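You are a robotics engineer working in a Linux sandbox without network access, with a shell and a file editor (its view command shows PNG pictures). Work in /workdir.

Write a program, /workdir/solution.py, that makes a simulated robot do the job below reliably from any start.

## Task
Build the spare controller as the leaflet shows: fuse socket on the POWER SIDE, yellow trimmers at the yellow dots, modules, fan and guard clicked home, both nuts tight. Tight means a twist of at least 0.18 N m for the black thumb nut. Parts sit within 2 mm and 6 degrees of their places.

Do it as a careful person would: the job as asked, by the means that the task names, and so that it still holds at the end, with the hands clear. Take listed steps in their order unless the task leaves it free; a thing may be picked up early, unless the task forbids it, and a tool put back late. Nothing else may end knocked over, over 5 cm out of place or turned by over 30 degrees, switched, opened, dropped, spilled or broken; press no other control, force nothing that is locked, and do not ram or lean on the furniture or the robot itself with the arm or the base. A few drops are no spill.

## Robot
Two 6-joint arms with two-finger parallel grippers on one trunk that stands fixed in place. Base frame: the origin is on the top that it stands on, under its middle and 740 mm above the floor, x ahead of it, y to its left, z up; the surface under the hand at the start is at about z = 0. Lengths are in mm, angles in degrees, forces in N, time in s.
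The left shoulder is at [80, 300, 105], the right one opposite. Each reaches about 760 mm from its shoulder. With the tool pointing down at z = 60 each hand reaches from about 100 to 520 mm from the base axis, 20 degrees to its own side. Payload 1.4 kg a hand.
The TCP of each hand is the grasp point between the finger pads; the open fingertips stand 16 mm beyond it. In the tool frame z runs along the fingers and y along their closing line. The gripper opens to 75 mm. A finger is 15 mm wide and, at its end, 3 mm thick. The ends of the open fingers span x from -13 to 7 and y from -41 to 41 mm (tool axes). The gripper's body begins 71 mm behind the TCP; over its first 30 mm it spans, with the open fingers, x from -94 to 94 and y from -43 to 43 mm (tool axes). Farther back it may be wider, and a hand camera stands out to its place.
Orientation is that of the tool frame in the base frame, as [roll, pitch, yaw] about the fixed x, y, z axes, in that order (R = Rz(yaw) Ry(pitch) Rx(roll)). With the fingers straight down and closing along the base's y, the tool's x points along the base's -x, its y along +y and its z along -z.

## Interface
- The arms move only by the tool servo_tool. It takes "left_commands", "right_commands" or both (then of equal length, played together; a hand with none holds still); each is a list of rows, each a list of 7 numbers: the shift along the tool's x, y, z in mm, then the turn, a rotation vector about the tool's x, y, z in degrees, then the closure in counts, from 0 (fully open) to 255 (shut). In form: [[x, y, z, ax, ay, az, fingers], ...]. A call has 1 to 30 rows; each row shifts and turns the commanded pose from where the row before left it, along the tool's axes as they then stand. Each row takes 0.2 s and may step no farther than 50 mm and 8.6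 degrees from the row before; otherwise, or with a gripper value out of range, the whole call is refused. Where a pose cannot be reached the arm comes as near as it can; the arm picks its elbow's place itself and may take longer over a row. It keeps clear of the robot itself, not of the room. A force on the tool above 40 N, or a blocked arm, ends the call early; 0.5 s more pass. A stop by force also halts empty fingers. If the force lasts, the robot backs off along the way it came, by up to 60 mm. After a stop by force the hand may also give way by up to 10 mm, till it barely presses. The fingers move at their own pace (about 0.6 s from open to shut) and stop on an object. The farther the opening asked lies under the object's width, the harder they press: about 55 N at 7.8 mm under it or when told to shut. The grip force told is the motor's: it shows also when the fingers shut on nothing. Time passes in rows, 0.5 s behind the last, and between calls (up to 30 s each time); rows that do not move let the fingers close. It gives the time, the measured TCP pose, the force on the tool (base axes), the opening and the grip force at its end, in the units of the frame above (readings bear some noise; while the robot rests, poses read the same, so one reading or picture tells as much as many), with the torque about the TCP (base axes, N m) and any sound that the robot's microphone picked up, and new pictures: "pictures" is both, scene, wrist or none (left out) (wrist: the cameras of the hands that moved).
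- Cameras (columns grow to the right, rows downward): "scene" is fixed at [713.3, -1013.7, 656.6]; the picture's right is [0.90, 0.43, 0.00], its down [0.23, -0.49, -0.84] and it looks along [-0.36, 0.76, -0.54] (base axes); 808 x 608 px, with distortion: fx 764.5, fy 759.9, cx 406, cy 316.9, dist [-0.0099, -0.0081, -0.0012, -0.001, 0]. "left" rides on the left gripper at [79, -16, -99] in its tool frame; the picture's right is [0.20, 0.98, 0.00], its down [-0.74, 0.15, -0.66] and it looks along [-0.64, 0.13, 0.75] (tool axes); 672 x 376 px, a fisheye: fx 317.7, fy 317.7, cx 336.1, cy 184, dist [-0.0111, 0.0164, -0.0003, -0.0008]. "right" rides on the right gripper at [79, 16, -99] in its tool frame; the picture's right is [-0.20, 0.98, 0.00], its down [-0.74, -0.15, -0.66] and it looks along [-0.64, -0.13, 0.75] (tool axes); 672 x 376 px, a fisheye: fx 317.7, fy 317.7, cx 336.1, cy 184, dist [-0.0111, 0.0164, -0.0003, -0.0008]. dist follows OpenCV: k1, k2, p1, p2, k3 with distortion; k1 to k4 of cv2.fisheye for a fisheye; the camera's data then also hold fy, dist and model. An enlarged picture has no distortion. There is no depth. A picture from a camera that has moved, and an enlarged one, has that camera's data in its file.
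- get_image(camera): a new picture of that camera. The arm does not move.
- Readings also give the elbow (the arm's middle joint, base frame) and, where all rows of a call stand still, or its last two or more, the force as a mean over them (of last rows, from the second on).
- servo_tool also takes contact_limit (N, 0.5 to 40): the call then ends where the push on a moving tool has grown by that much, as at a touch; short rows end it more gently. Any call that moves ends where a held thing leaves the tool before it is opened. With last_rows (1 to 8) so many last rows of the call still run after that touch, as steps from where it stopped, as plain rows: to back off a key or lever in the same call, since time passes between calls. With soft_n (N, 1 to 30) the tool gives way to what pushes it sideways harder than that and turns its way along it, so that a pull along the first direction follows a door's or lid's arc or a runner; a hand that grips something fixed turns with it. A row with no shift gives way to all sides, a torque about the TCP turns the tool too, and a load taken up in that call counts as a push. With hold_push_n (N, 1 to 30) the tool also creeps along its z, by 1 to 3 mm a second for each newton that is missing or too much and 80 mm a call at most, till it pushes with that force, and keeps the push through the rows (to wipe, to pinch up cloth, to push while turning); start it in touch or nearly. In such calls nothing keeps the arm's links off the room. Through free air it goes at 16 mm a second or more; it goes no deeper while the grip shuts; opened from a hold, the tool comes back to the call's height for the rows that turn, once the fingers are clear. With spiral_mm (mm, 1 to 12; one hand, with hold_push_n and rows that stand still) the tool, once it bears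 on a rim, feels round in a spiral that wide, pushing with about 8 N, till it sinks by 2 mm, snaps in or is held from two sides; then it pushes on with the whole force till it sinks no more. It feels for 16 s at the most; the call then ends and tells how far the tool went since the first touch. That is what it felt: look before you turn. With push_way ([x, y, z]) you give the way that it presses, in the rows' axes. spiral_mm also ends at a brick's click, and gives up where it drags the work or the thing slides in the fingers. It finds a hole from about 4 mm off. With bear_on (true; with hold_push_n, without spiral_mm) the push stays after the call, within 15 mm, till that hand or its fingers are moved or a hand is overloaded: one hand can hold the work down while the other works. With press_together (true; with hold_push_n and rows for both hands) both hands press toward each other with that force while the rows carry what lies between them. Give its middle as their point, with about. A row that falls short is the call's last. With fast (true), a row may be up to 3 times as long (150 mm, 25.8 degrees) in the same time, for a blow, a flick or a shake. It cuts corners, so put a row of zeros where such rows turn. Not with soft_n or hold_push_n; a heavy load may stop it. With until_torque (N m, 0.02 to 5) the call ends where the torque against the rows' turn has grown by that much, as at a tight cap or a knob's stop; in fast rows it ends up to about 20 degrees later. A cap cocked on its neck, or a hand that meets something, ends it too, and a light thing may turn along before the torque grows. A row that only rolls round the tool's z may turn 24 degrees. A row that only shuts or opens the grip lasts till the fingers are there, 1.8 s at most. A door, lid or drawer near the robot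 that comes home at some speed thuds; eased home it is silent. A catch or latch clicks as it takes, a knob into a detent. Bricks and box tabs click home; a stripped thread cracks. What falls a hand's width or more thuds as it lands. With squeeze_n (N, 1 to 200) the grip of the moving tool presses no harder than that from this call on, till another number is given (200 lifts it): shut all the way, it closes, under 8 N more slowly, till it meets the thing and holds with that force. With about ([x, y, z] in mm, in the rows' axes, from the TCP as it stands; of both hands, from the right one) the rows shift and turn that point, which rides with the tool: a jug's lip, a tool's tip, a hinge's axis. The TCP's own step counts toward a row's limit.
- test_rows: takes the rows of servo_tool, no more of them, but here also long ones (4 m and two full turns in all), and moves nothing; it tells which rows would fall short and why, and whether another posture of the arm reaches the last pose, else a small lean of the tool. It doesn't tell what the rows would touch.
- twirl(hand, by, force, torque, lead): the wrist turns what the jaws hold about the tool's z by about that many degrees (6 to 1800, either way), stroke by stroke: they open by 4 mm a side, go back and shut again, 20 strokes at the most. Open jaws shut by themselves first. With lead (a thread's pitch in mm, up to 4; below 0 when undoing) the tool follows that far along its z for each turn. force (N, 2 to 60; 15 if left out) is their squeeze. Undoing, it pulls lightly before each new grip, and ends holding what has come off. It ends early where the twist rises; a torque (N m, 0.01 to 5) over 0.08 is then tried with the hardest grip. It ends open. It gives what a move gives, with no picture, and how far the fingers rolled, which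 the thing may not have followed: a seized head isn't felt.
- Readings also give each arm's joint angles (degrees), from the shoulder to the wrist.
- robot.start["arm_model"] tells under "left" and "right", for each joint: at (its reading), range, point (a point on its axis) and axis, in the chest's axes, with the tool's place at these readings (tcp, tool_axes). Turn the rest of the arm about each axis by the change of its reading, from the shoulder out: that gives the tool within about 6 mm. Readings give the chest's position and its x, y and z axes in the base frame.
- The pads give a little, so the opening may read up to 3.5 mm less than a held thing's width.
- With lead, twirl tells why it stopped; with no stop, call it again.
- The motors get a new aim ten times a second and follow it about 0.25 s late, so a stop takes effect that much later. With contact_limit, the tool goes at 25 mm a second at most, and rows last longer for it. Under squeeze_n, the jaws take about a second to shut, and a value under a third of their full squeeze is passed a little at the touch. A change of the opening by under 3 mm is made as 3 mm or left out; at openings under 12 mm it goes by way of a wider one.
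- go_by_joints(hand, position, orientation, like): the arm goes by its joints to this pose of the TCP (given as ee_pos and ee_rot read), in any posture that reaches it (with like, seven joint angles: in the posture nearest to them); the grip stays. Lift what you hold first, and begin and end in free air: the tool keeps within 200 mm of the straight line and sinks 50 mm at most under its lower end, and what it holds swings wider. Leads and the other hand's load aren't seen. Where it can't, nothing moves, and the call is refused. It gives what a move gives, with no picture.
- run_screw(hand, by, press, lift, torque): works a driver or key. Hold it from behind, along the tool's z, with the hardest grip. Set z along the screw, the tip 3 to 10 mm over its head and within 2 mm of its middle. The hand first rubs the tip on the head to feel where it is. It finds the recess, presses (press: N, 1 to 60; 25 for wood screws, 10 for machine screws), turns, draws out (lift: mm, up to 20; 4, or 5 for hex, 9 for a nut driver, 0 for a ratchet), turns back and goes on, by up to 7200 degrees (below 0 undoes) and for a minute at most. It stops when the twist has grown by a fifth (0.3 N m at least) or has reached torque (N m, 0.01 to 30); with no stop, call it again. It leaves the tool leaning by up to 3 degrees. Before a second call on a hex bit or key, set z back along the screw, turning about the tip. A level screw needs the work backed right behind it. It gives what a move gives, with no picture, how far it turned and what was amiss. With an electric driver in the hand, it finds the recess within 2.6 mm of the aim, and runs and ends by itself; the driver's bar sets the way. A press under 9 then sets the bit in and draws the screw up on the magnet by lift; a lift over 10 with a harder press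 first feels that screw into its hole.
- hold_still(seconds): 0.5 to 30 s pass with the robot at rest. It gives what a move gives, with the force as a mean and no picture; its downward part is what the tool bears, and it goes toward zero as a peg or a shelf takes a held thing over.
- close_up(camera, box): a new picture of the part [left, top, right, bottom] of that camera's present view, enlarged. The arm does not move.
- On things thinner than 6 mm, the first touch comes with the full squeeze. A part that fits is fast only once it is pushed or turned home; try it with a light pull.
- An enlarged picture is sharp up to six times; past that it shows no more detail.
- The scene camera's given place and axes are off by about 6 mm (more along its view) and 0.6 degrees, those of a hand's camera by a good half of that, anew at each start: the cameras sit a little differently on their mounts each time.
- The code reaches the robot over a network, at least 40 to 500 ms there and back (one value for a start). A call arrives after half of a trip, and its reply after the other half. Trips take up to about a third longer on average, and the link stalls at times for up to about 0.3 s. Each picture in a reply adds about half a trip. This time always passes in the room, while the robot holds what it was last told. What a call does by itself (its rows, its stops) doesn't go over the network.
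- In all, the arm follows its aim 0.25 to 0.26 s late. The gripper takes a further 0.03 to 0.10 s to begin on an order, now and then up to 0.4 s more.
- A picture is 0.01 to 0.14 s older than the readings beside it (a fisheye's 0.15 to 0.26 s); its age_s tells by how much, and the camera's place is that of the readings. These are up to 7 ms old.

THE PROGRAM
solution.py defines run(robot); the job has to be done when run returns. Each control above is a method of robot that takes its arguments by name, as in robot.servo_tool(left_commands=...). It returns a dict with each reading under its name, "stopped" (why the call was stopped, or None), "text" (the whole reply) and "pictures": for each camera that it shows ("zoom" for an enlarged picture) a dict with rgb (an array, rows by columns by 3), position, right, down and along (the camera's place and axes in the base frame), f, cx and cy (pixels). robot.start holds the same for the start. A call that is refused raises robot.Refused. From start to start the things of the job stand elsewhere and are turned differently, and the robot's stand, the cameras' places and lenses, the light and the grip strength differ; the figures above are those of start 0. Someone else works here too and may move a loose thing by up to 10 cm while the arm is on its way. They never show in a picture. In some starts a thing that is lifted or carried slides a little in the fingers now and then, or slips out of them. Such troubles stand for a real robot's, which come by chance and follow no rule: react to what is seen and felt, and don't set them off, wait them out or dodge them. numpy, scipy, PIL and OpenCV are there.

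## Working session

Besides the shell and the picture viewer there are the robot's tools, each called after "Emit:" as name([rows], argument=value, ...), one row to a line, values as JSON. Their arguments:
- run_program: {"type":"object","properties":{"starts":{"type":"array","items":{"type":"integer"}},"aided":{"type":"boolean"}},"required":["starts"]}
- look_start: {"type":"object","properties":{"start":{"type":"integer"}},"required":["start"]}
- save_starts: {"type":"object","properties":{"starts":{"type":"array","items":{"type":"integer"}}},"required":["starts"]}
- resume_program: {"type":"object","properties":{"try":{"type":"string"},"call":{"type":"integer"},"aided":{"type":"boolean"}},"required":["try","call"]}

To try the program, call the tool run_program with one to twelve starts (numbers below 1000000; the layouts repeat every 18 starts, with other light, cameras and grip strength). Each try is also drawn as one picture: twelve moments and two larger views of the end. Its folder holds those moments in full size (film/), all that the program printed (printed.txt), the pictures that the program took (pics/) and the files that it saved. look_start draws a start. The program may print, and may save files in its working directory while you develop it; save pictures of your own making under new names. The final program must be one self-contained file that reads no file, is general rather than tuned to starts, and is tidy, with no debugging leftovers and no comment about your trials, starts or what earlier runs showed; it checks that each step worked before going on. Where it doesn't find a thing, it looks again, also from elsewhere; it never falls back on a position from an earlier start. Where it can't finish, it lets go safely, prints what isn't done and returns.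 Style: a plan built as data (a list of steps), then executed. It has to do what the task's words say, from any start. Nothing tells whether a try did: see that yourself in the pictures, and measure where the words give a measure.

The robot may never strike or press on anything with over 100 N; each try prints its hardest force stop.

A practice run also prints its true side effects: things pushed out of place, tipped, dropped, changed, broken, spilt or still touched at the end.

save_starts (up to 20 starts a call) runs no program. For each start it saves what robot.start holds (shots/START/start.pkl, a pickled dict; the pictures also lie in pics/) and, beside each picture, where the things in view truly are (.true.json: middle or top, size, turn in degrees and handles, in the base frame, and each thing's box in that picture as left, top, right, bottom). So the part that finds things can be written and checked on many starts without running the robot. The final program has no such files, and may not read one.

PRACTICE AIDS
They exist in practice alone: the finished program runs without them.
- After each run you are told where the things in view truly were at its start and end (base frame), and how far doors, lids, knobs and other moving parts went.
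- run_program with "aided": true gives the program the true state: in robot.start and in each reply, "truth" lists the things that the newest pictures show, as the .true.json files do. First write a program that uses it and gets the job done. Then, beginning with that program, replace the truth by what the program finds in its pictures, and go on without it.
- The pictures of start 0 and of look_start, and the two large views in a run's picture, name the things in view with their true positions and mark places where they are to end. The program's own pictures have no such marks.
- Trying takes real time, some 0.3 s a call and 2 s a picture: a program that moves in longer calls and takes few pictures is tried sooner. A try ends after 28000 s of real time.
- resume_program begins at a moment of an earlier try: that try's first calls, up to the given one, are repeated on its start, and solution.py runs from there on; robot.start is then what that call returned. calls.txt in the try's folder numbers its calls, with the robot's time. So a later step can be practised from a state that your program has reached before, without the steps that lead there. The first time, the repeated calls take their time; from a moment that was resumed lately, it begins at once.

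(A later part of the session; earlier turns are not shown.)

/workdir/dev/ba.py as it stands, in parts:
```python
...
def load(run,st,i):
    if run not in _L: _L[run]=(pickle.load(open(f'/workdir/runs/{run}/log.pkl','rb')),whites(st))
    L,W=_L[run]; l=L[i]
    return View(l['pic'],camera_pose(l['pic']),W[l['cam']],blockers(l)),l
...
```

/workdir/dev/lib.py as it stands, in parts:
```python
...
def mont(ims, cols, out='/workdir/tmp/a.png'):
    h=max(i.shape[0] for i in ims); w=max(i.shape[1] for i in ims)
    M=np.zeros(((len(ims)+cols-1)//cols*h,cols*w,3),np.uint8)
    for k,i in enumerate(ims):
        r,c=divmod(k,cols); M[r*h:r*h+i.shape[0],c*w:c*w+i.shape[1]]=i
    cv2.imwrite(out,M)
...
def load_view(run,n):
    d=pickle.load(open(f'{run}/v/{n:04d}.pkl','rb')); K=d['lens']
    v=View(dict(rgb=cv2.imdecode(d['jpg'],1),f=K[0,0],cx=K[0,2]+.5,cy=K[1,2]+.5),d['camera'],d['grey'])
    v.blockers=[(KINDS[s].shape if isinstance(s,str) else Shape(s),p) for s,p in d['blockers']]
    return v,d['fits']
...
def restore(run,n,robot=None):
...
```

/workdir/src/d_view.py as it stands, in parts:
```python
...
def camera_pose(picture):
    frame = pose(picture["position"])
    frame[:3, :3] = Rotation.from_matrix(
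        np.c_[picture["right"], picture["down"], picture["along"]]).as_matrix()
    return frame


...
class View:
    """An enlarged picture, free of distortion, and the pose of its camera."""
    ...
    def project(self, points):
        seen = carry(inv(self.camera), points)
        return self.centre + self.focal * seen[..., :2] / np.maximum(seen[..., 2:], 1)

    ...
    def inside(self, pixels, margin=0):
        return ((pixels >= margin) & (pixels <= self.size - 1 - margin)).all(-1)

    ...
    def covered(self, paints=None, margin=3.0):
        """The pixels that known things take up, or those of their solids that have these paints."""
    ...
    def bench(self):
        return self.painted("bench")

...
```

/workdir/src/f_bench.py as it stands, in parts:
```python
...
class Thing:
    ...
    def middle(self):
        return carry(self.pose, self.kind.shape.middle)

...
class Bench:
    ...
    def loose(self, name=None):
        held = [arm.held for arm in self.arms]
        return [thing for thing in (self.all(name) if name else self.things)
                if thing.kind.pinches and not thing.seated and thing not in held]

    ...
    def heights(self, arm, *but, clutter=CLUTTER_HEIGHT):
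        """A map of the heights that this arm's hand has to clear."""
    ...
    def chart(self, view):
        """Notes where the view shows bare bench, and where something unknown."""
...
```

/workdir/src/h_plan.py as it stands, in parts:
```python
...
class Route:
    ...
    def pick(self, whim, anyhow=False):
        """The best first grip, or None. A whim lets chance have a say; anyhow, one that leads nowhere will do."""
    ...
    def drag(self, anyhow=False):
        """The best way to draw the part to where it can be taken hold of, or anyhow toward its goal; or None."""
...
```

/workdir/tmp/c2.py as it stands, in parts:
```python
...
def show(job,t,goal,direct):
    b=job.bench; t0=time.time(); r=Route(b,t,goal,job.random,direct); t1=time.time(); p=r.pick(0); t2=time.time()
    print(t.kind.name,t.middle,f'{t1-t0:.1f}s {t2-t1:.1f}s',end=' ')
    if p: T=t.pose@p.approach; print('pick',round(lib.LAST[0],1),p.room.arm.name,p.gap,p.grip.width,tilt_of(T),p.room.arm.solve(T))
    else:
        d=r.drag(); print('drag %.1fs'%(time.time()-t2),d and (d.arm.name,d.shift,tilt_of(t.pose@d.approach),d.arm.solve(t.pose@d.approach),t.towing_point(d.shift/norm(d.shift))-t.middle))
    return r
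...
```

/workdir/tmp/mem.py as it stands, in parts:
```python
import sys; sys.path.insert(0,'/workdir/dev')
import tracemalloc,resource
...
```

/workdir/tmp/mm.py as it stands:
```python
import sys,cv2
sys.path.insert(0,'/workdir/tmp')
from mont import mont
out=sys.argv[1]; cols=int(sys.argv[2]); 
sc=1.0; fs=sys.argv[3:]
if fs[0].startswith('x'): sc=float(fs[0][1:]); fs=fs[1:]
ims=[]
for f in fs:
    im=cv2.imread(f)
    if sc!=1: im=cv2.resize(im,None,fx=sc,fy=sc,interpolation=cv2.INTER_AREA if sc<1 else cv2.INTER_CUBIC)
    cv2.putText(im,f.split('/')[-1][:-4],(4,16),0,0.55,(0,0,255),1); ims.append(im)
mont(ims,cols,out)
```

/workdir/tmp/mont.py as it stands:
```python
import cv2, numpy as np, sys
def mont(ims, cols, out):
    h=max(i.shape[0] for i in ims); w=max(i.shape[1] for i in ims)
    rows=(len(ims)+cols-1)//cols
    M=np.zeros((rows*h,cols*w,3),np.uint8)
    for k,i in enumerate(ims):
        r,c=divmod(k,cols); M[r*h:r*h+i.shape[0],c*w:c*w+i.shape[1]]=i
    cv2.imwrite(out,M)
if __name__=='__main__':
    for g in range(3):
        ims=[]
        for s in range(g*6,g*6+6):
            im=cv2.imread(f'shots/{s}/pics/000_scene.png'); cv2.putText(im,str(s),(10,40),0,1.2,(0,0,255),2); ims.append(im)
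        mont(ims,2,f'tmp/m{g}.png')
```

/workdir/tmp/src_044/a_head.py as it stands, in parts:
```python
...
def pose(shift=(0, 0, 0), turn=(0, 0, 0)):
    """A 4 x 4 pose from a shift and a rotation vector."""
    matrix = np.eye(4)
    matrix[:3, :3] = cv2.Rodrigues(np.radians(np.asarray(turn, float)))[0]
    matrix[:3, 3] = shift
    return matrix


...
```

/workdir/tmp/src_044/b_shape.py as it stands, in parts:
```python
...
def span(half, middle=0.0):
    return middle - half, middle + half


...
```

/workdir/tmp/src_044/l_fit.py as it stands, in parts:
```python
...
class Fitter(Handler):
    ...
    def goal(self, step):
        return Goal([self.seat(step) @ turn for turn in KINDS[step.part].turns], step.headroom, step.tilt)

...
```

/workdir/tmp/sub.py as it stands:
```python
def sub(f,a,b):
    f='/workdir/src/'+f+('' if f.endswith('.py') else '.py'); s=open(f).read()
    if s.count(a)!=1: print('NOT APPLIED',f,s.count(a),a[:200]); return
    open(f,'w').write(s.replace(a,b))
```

View /workdir/tmp/a.png

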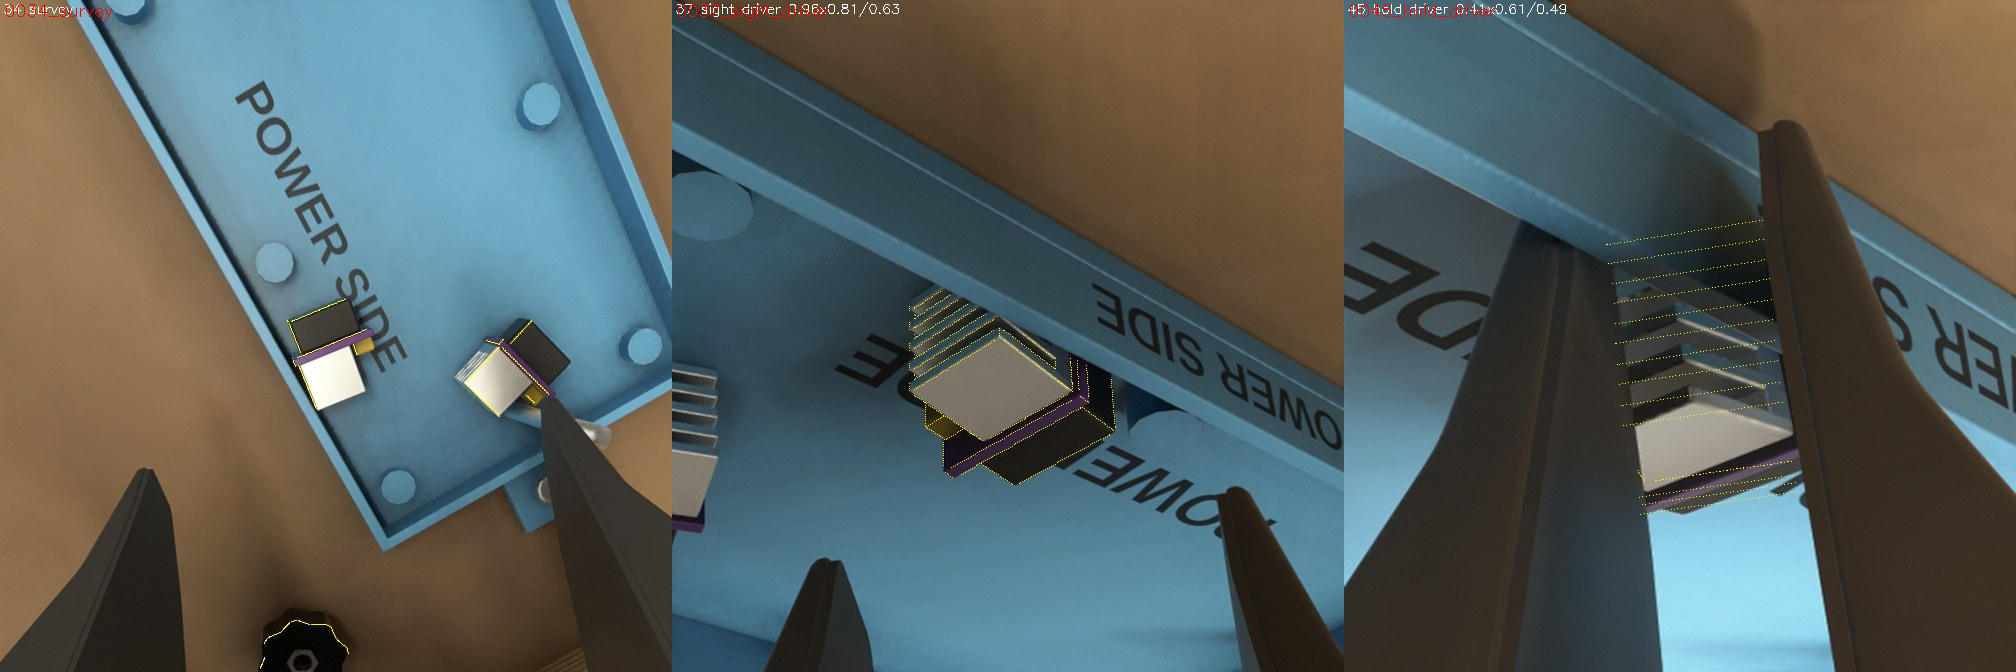

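```bash
cd /workdir; grep -v -E ' lag |spot |  >' runs/045_start81/log.txt | cut -c1-200 | awk '$1>=545' | head -40; echo; grep -v -E ' lag |spot |  >' runs/045_start80/log.txt | cut -c1-200 | grep -v "^ \|^Trace\|^Value" | awk '$1<=120' | tail -32; ls runs/045_start81/c runs/045_start80/c
```

```text
546 survey  [ 557.9 -278.3    8.1]
546 TROUBLE radio  the radio cannot be taken hold of @ persist>fit>fetch>take
553 survey  [ 558.1 -279.2    8. ]
553 TROUBLE radio  the radio cannot be taken hold of @ persist>fit>fetch>take
560 survey  [ 557.4 -279.7    8. ]
560 TROUBLE radio  the radio cannot be taken hold of @ persist>fit>fetch>take
567 survey  [ 558.  -277.1    8.4]
567 TROUBLE radio  the radio cannot be taken hold of @ persist>fit>fetch>take
574 survey  [ 558.5 -278.2    8. ]
574 TROUBLE radio  the radio cannot be taken hold of @ persist>fit>fetch>take
581 survey  [ 558.9 -279.4    8. ]
581 TROUBLE radio  the radio cannot be taken hold of @ persist>fit>fetch>take
587 END  maxrss 411 MB wall 2000 cpu 533

53 survey  [ 368.6 -136.5   11. ]
53 route driver right  [   4.5    4.    14.2    1.   368.5 -138.4   11. ]
56 sight driver 0.87x0.74/0.98 [-0.39 -0.8  -0.45  0.76 -0.    1.02]
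60 at grip  [ 0.16  0.61  0.07 -0.13 -0.11  0.22  1.88  0.03]
61 shut  [12.7  14.2   0.15  0.25  0.28 -0.05 -0.04  0.22]
63 hold driver 0.97x0.85/0.79 [-0.39 -0.21 -0.59 -0.17 -0.39  0.48 12.7 ]
63 set down  [174.   95.5   8.7  -1.    0.5   3.5   0.   -0.1]
66 hold driver 0.93x0.91/0.79 [ 0.02  0.04 -0.41  0.49 -0.79  0.12 12.7 ]
67 touch  [ 8.   -0.99 -1.01  4.17  0.17 -0.02  0.11 -0.6  -2.1  -0.8 ]
77 mount 0.88x0.95/0.16 [ 2.14  2.48  0.25 -0.11  0.01  0.02]
78 calibrate 0.46x0.90/0.89 [-36.1  19.1  -2.    1.    0.5  -1.1]
81 mount 0.88x0.97/0.15 [ 0.03  0.27 -0.45 -0.01 -0.03  0.02]
82 calibrate 0.80x0.94/0.95 [-18.28   6.8   -9.86   1.55   0.81  -0.77]
82 trim  [-1.1   0.08  0.89  0.99  0.14  0.42  0.21]
85 calibrate 0.89x0.98/0.96 [ 2.43  1.27  2.02 -0.28 -0.9   0.2 ]
85 trim  [-0.8   0.38  0.39  0.8   0.42  1.68  0.5 ]
88 calibrate 0.87x0.96/0.88 [ 0.17  0.53  0.07 -0.03 -0.09  0.06]
88 trim  [-0.8   0.34  0.47  0.74  0.4   1.69  0.8 ]
91 calibrate 0.82x0.95/0.93 [-0.15 -0.36 -0.53 -0.12  0.06  0.06]
91 trim  [-0.79  0.38  0.46  0.7   0.44  1.69  1.07]
94 survey  [ 157.2 -142.5   10.2]
94 TROUBLE board  EXC Traceback (most recent call last):

105 survey  [ 164.8 -144.6   10.6]
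105 TROUBLE board  EXC Traceback (most recent call last):

112 survey  [ 165.9 -143.4   10.1]
112 TROUBLE board  EXC Traceback (most recent call last):

119 survey  [ 165.8 -142.1   10.2]
119 TROUBLE board  EXC Traceback (most recent call last):

runs/045_start80/c:
1095.pkl
1111.pkl
1126.pkl
1151.pkl
1236.pkl
1251.pkl
1271.pkl
1363.pkl
154.pkl
170.pkl
172.pkl
244.pkl
260.pkl
315.pkl
331.pkl
367.pkl
383.pkl
430.pkl
446.pkl
497.pkl
50.pkl
514.pkl
682.pkl
696.pkl
806.pkl
821.pkl
876.pkl
891.pkl
914.pkl
935.pkl
939.pkl
976.pkl
992.pkl

runs/045_start81/c:
151.pkl
168.pkl
170.pkl
201.pkl
215.pkl
272.pkl
287.pkl
320.pkl
334.pkl
371.pkl
388.pkl
495.pkl
509.pkl
56.pkl
```

```bash
cd /workdir/tmp; cat > c7.py <<'E'
from c2 import *
def mp(job,t):
    b=job.bench; H=b.heights(b.arms[1],t)
    im=cv2.applyColorMap(np.uint8(H.clip(0,60)*4),cv2.COLORMAP_JET); im[(H==0)&~b.bare]=(60,60,60)
    p=(t.middle[:2]-MAP_CORNER).astype(int); cv2.circle(im,tuple(p),12,(255,255,255),1)
    return im[300:1300,450:1400]
job=restore('045_start81',509); b=job.bench
t=b.one('radio'); goal=job.goal(PLAN[6])
v,f=load_view('/workdir/runs/045_start81',546); print([(x[0],x[1][:3,3]) for x in f]); t.pose=[x for x in f if x[0]=='radio'][0][1]; t.error=1.5
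for n,P in f:
    if n!='radio': o=min(b.loose(n),key=lambda o:norm(o.pose[:3,3]-P[:3,3])); o.pose=P; o.error=1.5
b.chart(v)
a=mp(job,t); print(t.pose)
r=show(job,t,goal,True); print(r.pick(0,True),r.drag(True))
job2=restore('045_start80',50); t=job2.bench.one('board')
cv2.imwrite('a.png',np.hstack([a,mp(job2,t)]))
E
python c7.py; python mm.py b.png 3 ../runs/045_start81/v/0546*.jpg ../runs/045_start80/v/0094*.jpg ../runs/045_start80/v/0119*.jpg
```

```text
[('fan', array([ 579.72, -170.72,    0.11])), ('hood', array([317.18,  50.99,   1.46])), ('nut', array([512.02, -69.73,   0.  ])), ('nut', array([ 436.2 , -113.11,    0.01])), ('guard', array([ 649.79, -325.31,    0.02])), ('fuse', array([ 313.5 , -283.65,    3.51])), ('terminal block', array([ 620.54, -272.09,    6.54])), ('radio', array([ 566.43, -284.7 ,    8.04]))]
[[  -0.55   -0.     -0.83  566.43]
 [  -0.83   -0.      0.55 -284.7 ]
 [  -0.      1.     -0.      8.04]
 [   0.      0.      0.      1.  ]]
radio [ 558.05 -279.16    8.04] 5.4s 2.2s drag 3.5s None
None None
```

View /workdir/tmp/a.png

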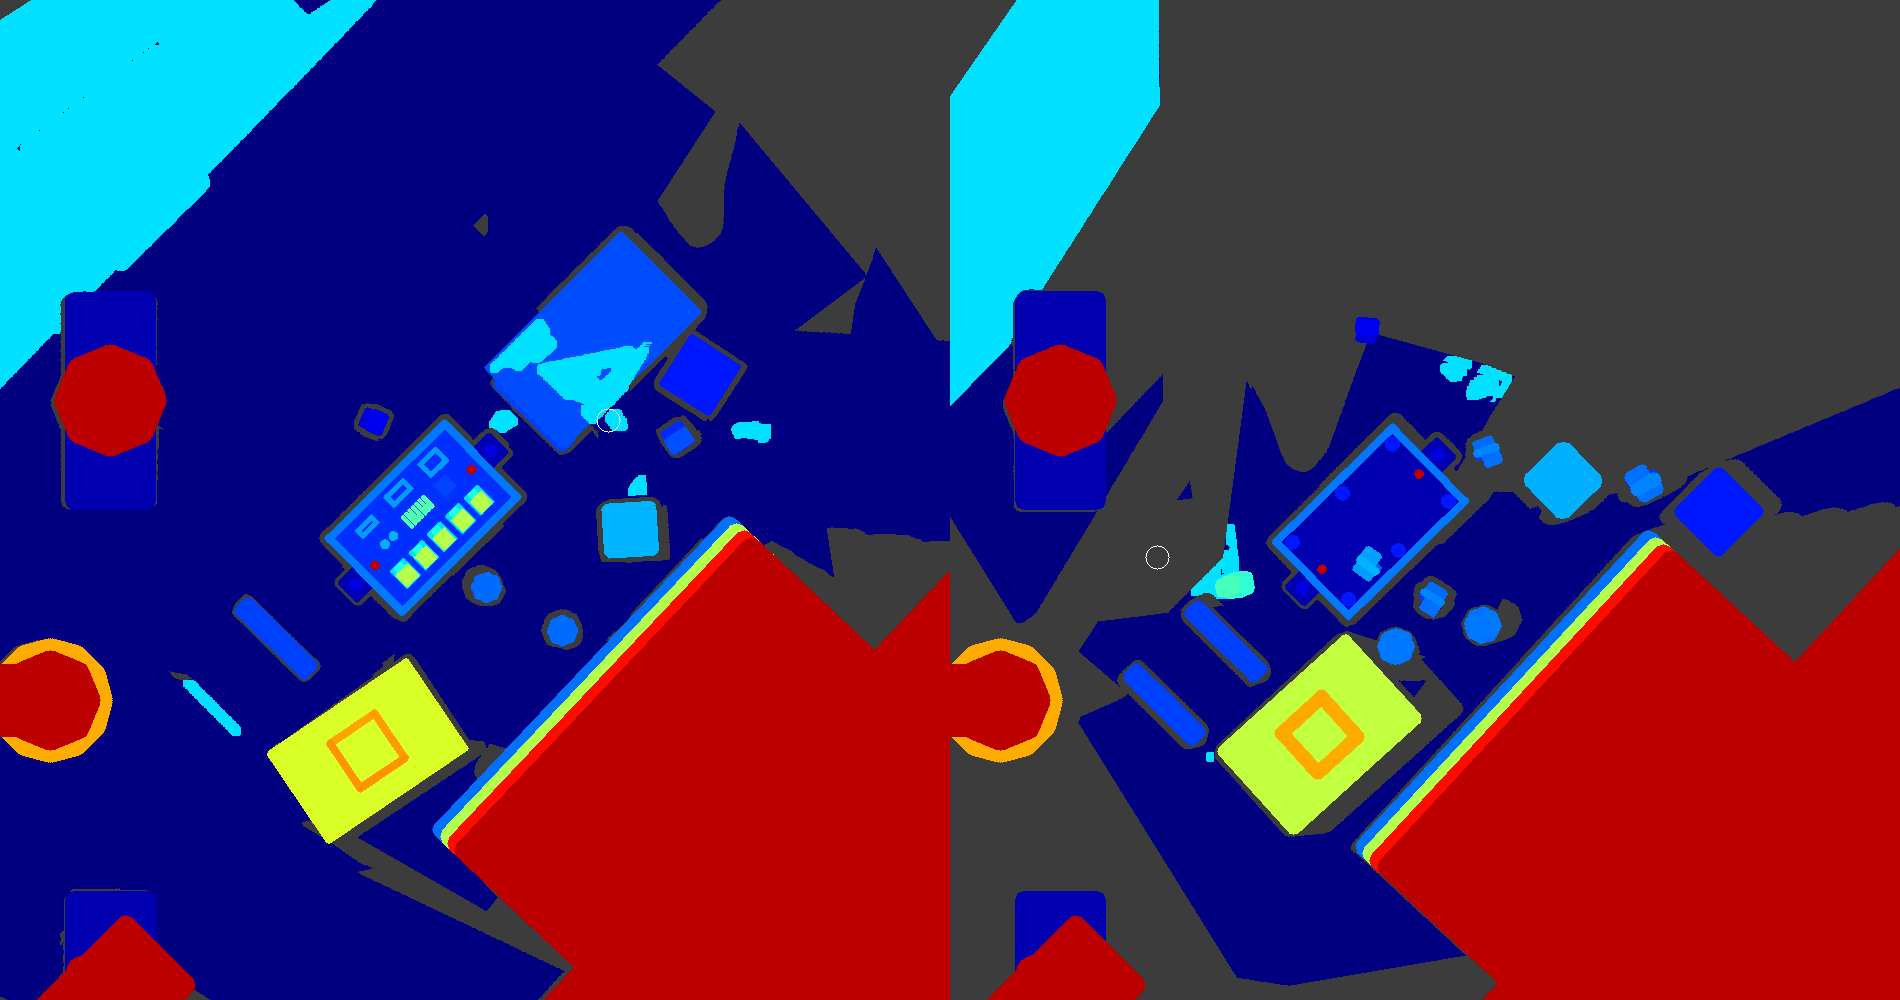

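View /workdir/tmp/b.png

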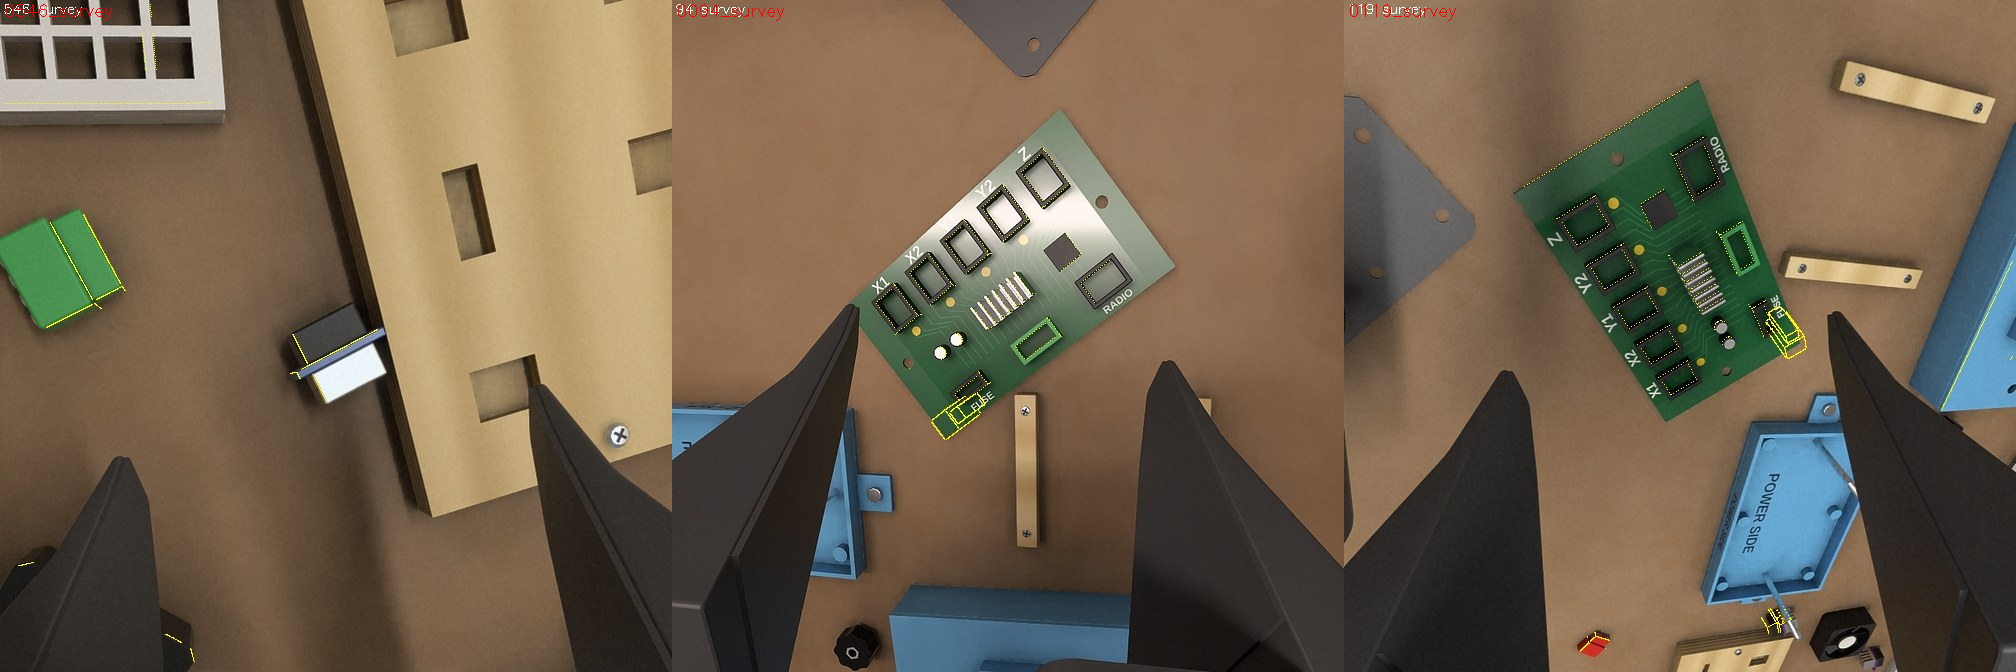

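```bash
cd /workdir; grep -E 'spot ' runs/045_start80/log.txt | head -30 | cut -c1-150;  grep -E 'spot ' runs/045_start81/log.txt | head -20 | cut -c1-150; ls runs/045_start80/pics | head -50; grep -v -E ' lag |spot |  >' runs/045_start80/log.txt | cut -c1-200 | awk '$1>=992 && $1<=1090' | head -50
```

```text
14 spot hood 0.97x0.81/1.00 [337.   50.4  23.5   6.1]
14 spot base 0.85x0.94/0.79 [ 400.2 -167.2   34.3    6.5]
28 spot hood 0.97x0.81/1.00 [319.1  34.4  22.9  -7.1]
28 spot rail 0.89x0.94/1.00 [225.6 -59.3   6.   -0. ]
28 spot rail 0.89x0.94/1.00 [163.8   4.1   6.   -0. ]
28 spot driver 0.81x0.77/1.00 [ 434.9 -105.7    8.1   -0.6]
28 spot driver 0.86x0.69/0.98 [ 644.4 -217.9    8.    -0.4]
28 spot fan 0.77x0.75/0.66 [ 562.6 -220.     9.6   -0. ]
28 spot guard 0.79x0.94/0.86 [ 718.3 -188.8    4.8   -0. ]
28 spot nut 0.87x0.87/0.75 [395.5 -53.8   7.7  -1.1]
28 spot nut 0.81x0.75/1.00 [482.1 -75.3   7.7  -1.4]
31 spot driver 0.94x0.86/1.00 [ 368.2 -138.2   11.     0.8]
31 spot driver 0.90x0.88/1.00 [ 430.6 -103.3    8.    -0.1]
31 spot driver 0.89x0.75/0.53 [ 486.4 -248.2    8.    -1.9]
47 spot fuse 0.85x0.97/0.81 [ 366.3 -370.2    3.5   -5.8]
47 spot terminal block 0.74x0.76/0.58 [ 234.1 -115.2   14.7    0.1]
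47 spot driver 0.93x0.87/1.00 [ 431.1 -101.5    8.    -3.3]
47 spot driver 0.89x0.85/0.95 [ 367.9 -137.3   11.    -0.8]
50 spot board 0.95x0.75/0.54 [ 157.2 -142.5   10.2    0.9]
50 spot driver 0.84x0.68/0.94 [ 368.6 -136.5   11.    -1.5]
53 spot driver 0.91x0.87/1.00 [ 431.1 -103.5    8.    -0. ]
53 spot driver 0.84x0.83/1.00 [ 368.5 -138.4   11.     0.8]
53 spot nut 0.76x0.84/0.94 [388.8 -52.3   7.4   2.8]
94 spot board 0.96x0.80/1.00 [ 164.8 -144.6   10.6   -0.1]
105 spot board 0.94x0.82/1.00 [ 165.9 -143.4   10.1    1.5]
112 spot board 0.94x0.80/1.00 [ 165.8 -142.1   10.2    1. ]
119 spot board 0.92x0.80/1.00 [ 166.5 -142.5    9.9    2. ]
119 spot fuse 0.69x0.89/0.81 [ 369.3 -372.8    3.5   -0.5]
126 spot board 0.95x0.77/1.00 [ 166.  -140.8   10.     1.9]
126 spot fuse 0.82x0.89/1.00 [ 368.5 -371.6    3.5   -1.5]
14 spot hood 0.86x0.82/0.62 [328.9  50.4  23.3   0.4]
14 spot base 0.86x0.95/1.00 [ 381.3 -181.    34.3   -1.9]
28 spot hood 0.86x0.83/0.63 [326.1  48.   23.4  -3. ]
28 spot rail 0.92x0.96/1.00 [225.7 -62.2   6.   -0. ]
28 spot rail 0.51x0.97/1.00 [ 483.9 -289.5    6.    -0. ]
28 spot fuse 0.73x0.90/1.00 [ 323.2 -277.6    3.6   -0.5]
28 spot terminal block 0.86x0.93/1.00 [ 618.  -263.5    6.7   -0.6]
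28 spot driver 0.85x0.81/1.00 [ 263.5 -188.6    8.1   -0.3]
28 spot driver 0.66x0.69/1.00 [ 497.4 -150.5    8.    -0.5]
28 spot fan 0.63x0.93/1.00 [ 573.4 -172.8    9.6   -0. ]
28 spot guard 0.51x0.91/1.00 [ 638.3 -323.7    4.8   -0. ]
28 spot nut 0.68x0.75/1.00 [ 434.4 -116.1    7.6   -0.3]
28 spot nut 0.63x0.76/1.00 [510.7 -73.2   7.5  -0.3]
31 spot driver 0.93x0.75/0.99 [ 417.9 -190.    11.    -0.9]
31 spot driver 0.78x0.88/1.00 [ 260.1 -190.     8.    -3. ]
31 spot driver 0.76x0.88/0.93 [ 499.4 -148.6    8.    -3.4]
31 spot nut 0.86x0.89/1.00 [ 432.1 -115.3    7.4    1.4]
47 spot driver 0.88x0.88/1.00 [ 260.3 -190.     8.    -2.4]
47 spot driver 0.84x0.85/1.00 [ 498.7 -148.6    8.    -2.7]
47 spot driver 0.92x0.74/0.96 [ 417.7 -190.    11.    -0.5]
000_left.json
000_left.png
000_right.json
000_right.png
000_scene.json
000_scene.png
007_scene.json
007_scene.png
008_zoom.json
008_zoom.png
009_zoom.json
009_zoom.png
010_zoom.json
010_zoom.png
011_zoom.json
011_zoom.png
012_zoom.json
012_zoom.png
013_zoom.json
013_zoom.png
014_zoom.json
014_zoom.png
015_zoom.json
015_zoom.png
016_zoom.json
016_zoom.png
021_zoom.json
021_zoom.png
022_zoom.json
022_zoom.png
026_zoom.json
026_zoom.png
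030_zoom.json
030_zoom.png
033_zoom.json
033_zoom.png
037_zoom.json
037_zoom.png
041_scene.json
041_scene.png
042_zoom.json
042_zoom.png
043_zoom.json
043_zoom.png
044_zoom.json
044_zoom.png
045_zoom.json
045_zoom.png
046_zoom.json
046_zoom.png
992 CHECKPOINT fan offered  [wall 2556 cpu 572 mem 430] t=1896
992 CHECKPOINT fan done  [wall 2556 cpu 572 mem 430] t=1896
995 survey  [ 728.2 -201.4    5. ]
995 drag guard right  [ -78.6  -38.8    0.    46.9  726.9 -201.9    5. ]
998 sight guard 0.95x0.97/0.91 [ 3.55  0.55  3.3   0.1  -0.4   0.04]
1001 touched  [  4.2  -0.3  -1.8   0.1  -1.4  -0.2  -0.7   0.3   1.2   0.7  64.5  48.2  20.7 -15.9  85.4]
1002 dragged  [-76.1 -37.5 -10.4  -0.   -0.8  -0.1 -78.6 -38.8   0.    4.   -0.2  -0.4]
1006 survey  [ 648.2 -240.7    5. ]
1009 survey  [ 648.2 -240.7    5. ]
1012 survey  [ 719.5 -207.7    4.9]
1012 drag guard right  [ -96.5  -41.2    0.    46.   719.6 -208.7    5. ]
1015 sight guard 0.88x0.99/0.99 [ 3.19  1.76  3.73  0.07 -0.32  0.09]
1018 touched  [ 5.8  1.6 -2.4  0.2 -1.9  0.  -1.   0.   1.2  2.7 61.9 49.4 20.9 -6.8 64.4]
1019 dragged  [-93.7 -40.7 -11.4   0.2  -0.3  -0.2 -96.5 -41.2   0.    2.1   0.8   0. ]
1023 survey  [ 623.1 -249.9    5. ]
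1026 survey  [ 623.1 -249.9    5. ]
1029 survey  [ 717.9 -210.1    4.8]
1029 drag guard right  [ -74.9  -22.5    0.    50.1  718.7 -208.1    4.9]
1032 sight guard 0.90x0.99/0.98 [-1.41 -0.12  2.98  0.1  -0.42 -0.01]
1035 touched  [ 4.6  0.5 -1.6  0.1 -1.8  0.1  0.6  0.5  1.1  1.7 56.8 63.   8.5 -9.5 68.5]
1036 dragged  [-71.6 -22.7 -10.2   0.1  -0.7   0.2 -74.9 -22.5   0.    3.    1.1  -1.2]
1040 survey  [ 643.8 -230.7    4.9]
1043 survey  [ 643.8 -230.7    4.9]
1046 survey  [ 712.5 -210.2    4.8]
1046 drag guard right  [ -64.7  -36.8    0.    45.9  711.6 -208.2    5. ]
1049 sight guard 0.89x0.98/0.96 [ 4.77 -3.16  3.45  0.05 -0.36 -0.21]
1052 touched  [  7.2   3.1  -2.5   1.1  -2.6   0.5   1.    0.2   2.8  -0.5  65.9  42.9  25.1 -19.2  62. ]
1053 dragged  [-62.6 -35.4 -11.2   0.2  -0.9   0.  -64.7 -36.8   0.    3.    0.6   0.9]
1057 survey  [ 646.8 -245.1    5. ]
1060 survey  [ 646.8 -245.1    5. ]
1063 survey  [ 711.2 -211.7    4.9]
1063 route guard right  [2804.5    5.9   56.    48.1  712.8 -209.8    4.8]
1066 sight guard 0.80x0.96/1.00 [ 2.66 -0.08  4.67  0.08 -0.5   0.17]
1071 at grip  [-0.4  0.   2.8 -0.   0.1 -0.1 48.7 -0.8]
1073 shut  [54.1 56.  -3.6 -0.2 -6.2 -0.1  1.  -0. ]
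1075 hold guard 0.44x0.99/0.99 [-1.5 -0.   2.7 -0.2 -0.1  0.3 54.1]
1075 set down  [ 279.9 -274.6    0.     0.    48.8    1.4    0.     1. ]
1078 hold guard 0.75x0.95/0.99 [-0.6 -0.4  0.3 -0.2 -0.1 -0.1 54.1]
1079 touch  [ 8.    0.59 -1.81  1.91 -0.83 -0.24  0.21  0.3   0.8  -0.3 ]
1085 survey  [ 280.3 -276.9    5.3]
1085 route guard right  [   1.     8.    56.     0.   281.9 -277.2    4.8]
1088 sight guard 0.95x0.99/1.00 [-1.32  0.49  0.03  0.16  0.14  0.11]
```

```bash
cd /workdir/tmp; python mm.py a.png 2 ../runs/045_start80/pics/007_scene.png ../runs/045_start81/pics/007_scene.png; cat ../runs/045_start80/pics/007_scene.json | head -c 600
```

```text
{"position": [-342.5, 196.4, 710.6], "right": [-0.5222, -0.8528, 0.0], "down": [-0.5009, 0.3067, -0.8093], "along": [0.6902, -0.4227, -0.5873], "f": 769.9, "cx": 406.0, "cy": 316.9, "fy": 765.2, "dist": [-0.0099, -0.0081, -0.0012, -0.001, 0], "model": "radial", "age_s": 0.101}
```

View /workdir/tmp/a.png

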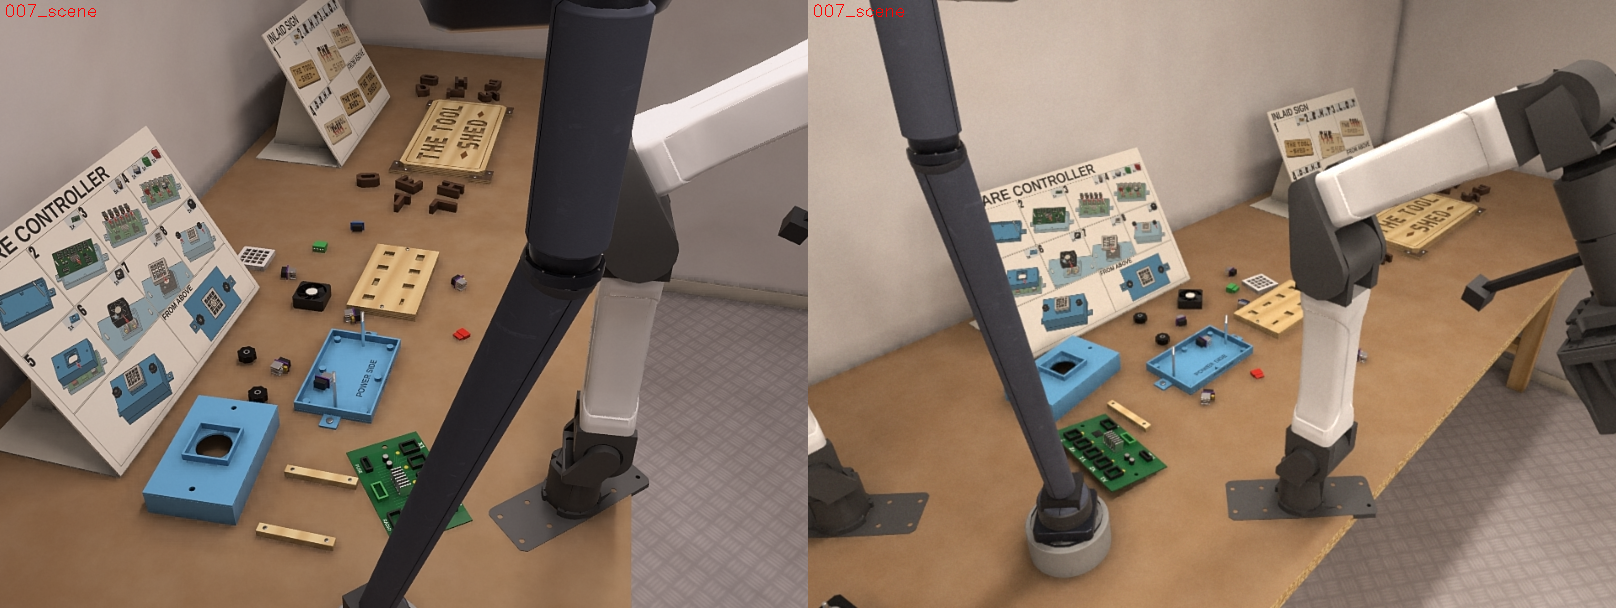

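```bash
cd /workdir/tmp; cat > sd.py <<'E'
import sys; sys.path.insert(0,'/workdir/dev')
from lib import *
S=eval(sys.argv[1]) if len(sys.argv)>1 else STAND
ims=[];seen=[]
for f in sorted(glob.glob('/workdir/runs/04[0-9]_start*/pics/000_scene.json')):
    j=json.load(open(f)); p=np.array(j['position'])
    if any(norm(p-q)<120 for q in seen): continue
    j['rgb']=cv2.imread(f[:-4]+'png')[...,::-1]; v=View(j,camera_pose(j),(0,0,0))
    px=v.project(np.array([(-140,0,540.)]))[0]
    if not v.inside(px,-100): continue
    seen.append(p); v.blockers=[(S,np.eye(4))]; m=v.covered(margin=0)
    im=cv2.imread(f[:-4]+'png'); c,_=cv2.findContours(np.uint8(m),cv2.RETR_LIST,cv2.CHAIN_APPROX_NONE); cv2.drawContours(im,c,-1,(0,255,255),2)
    cv2.putText(im,f.split('/')[3]+str(p.round()),(5,600),0,.9,(0,0,255),2); ims.append(cv2.resize(im,None,fx=.5,fy=.5,interpolation=cv2.INTER_AREA))
print(len(ims)); mont(ims[:12],4)
E
python sd.py
```

```text
22
```

View /workdir/tmp/a.png

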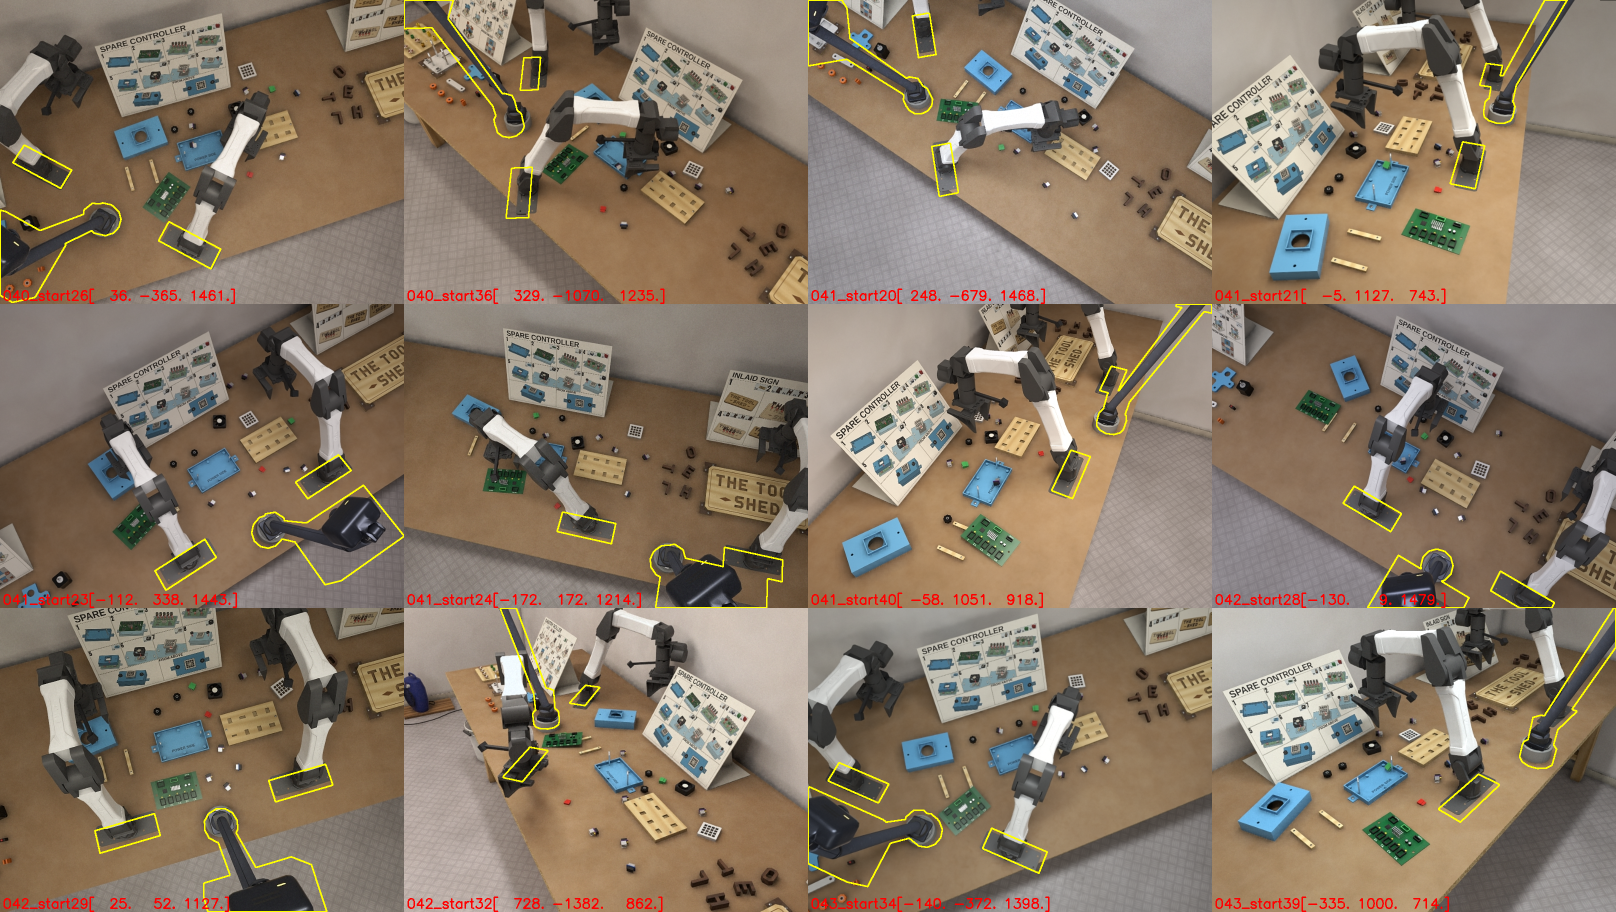

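```bash
cd /workdir/tmp; python - <<'E'
from sub import sub
sub('e_arm','''    box((-200, -75), span(80), (520, 630), "other"),
''','''    rod(-143, 0, 26, (530, 645), "other", 8), box((-185, -105), span(66), (640, 715), "other"),
''')
E
sed -i "s/for f in sorted(glob.glob('\/workdir\/runs\/04\[0-9\]_start\*\/pics\/000_scene.json')):/for f in sorted(glob.glob('\/workdir\/runs\/04[0-9]_start*\/pics\/000_scene.json'))[::-1]:/; s/(-140,0,540.)/(-140,0,640.)/; s/inside(px,-100)/inside(px,-40)/" sd.py; python sd.py
```

```text
11
```

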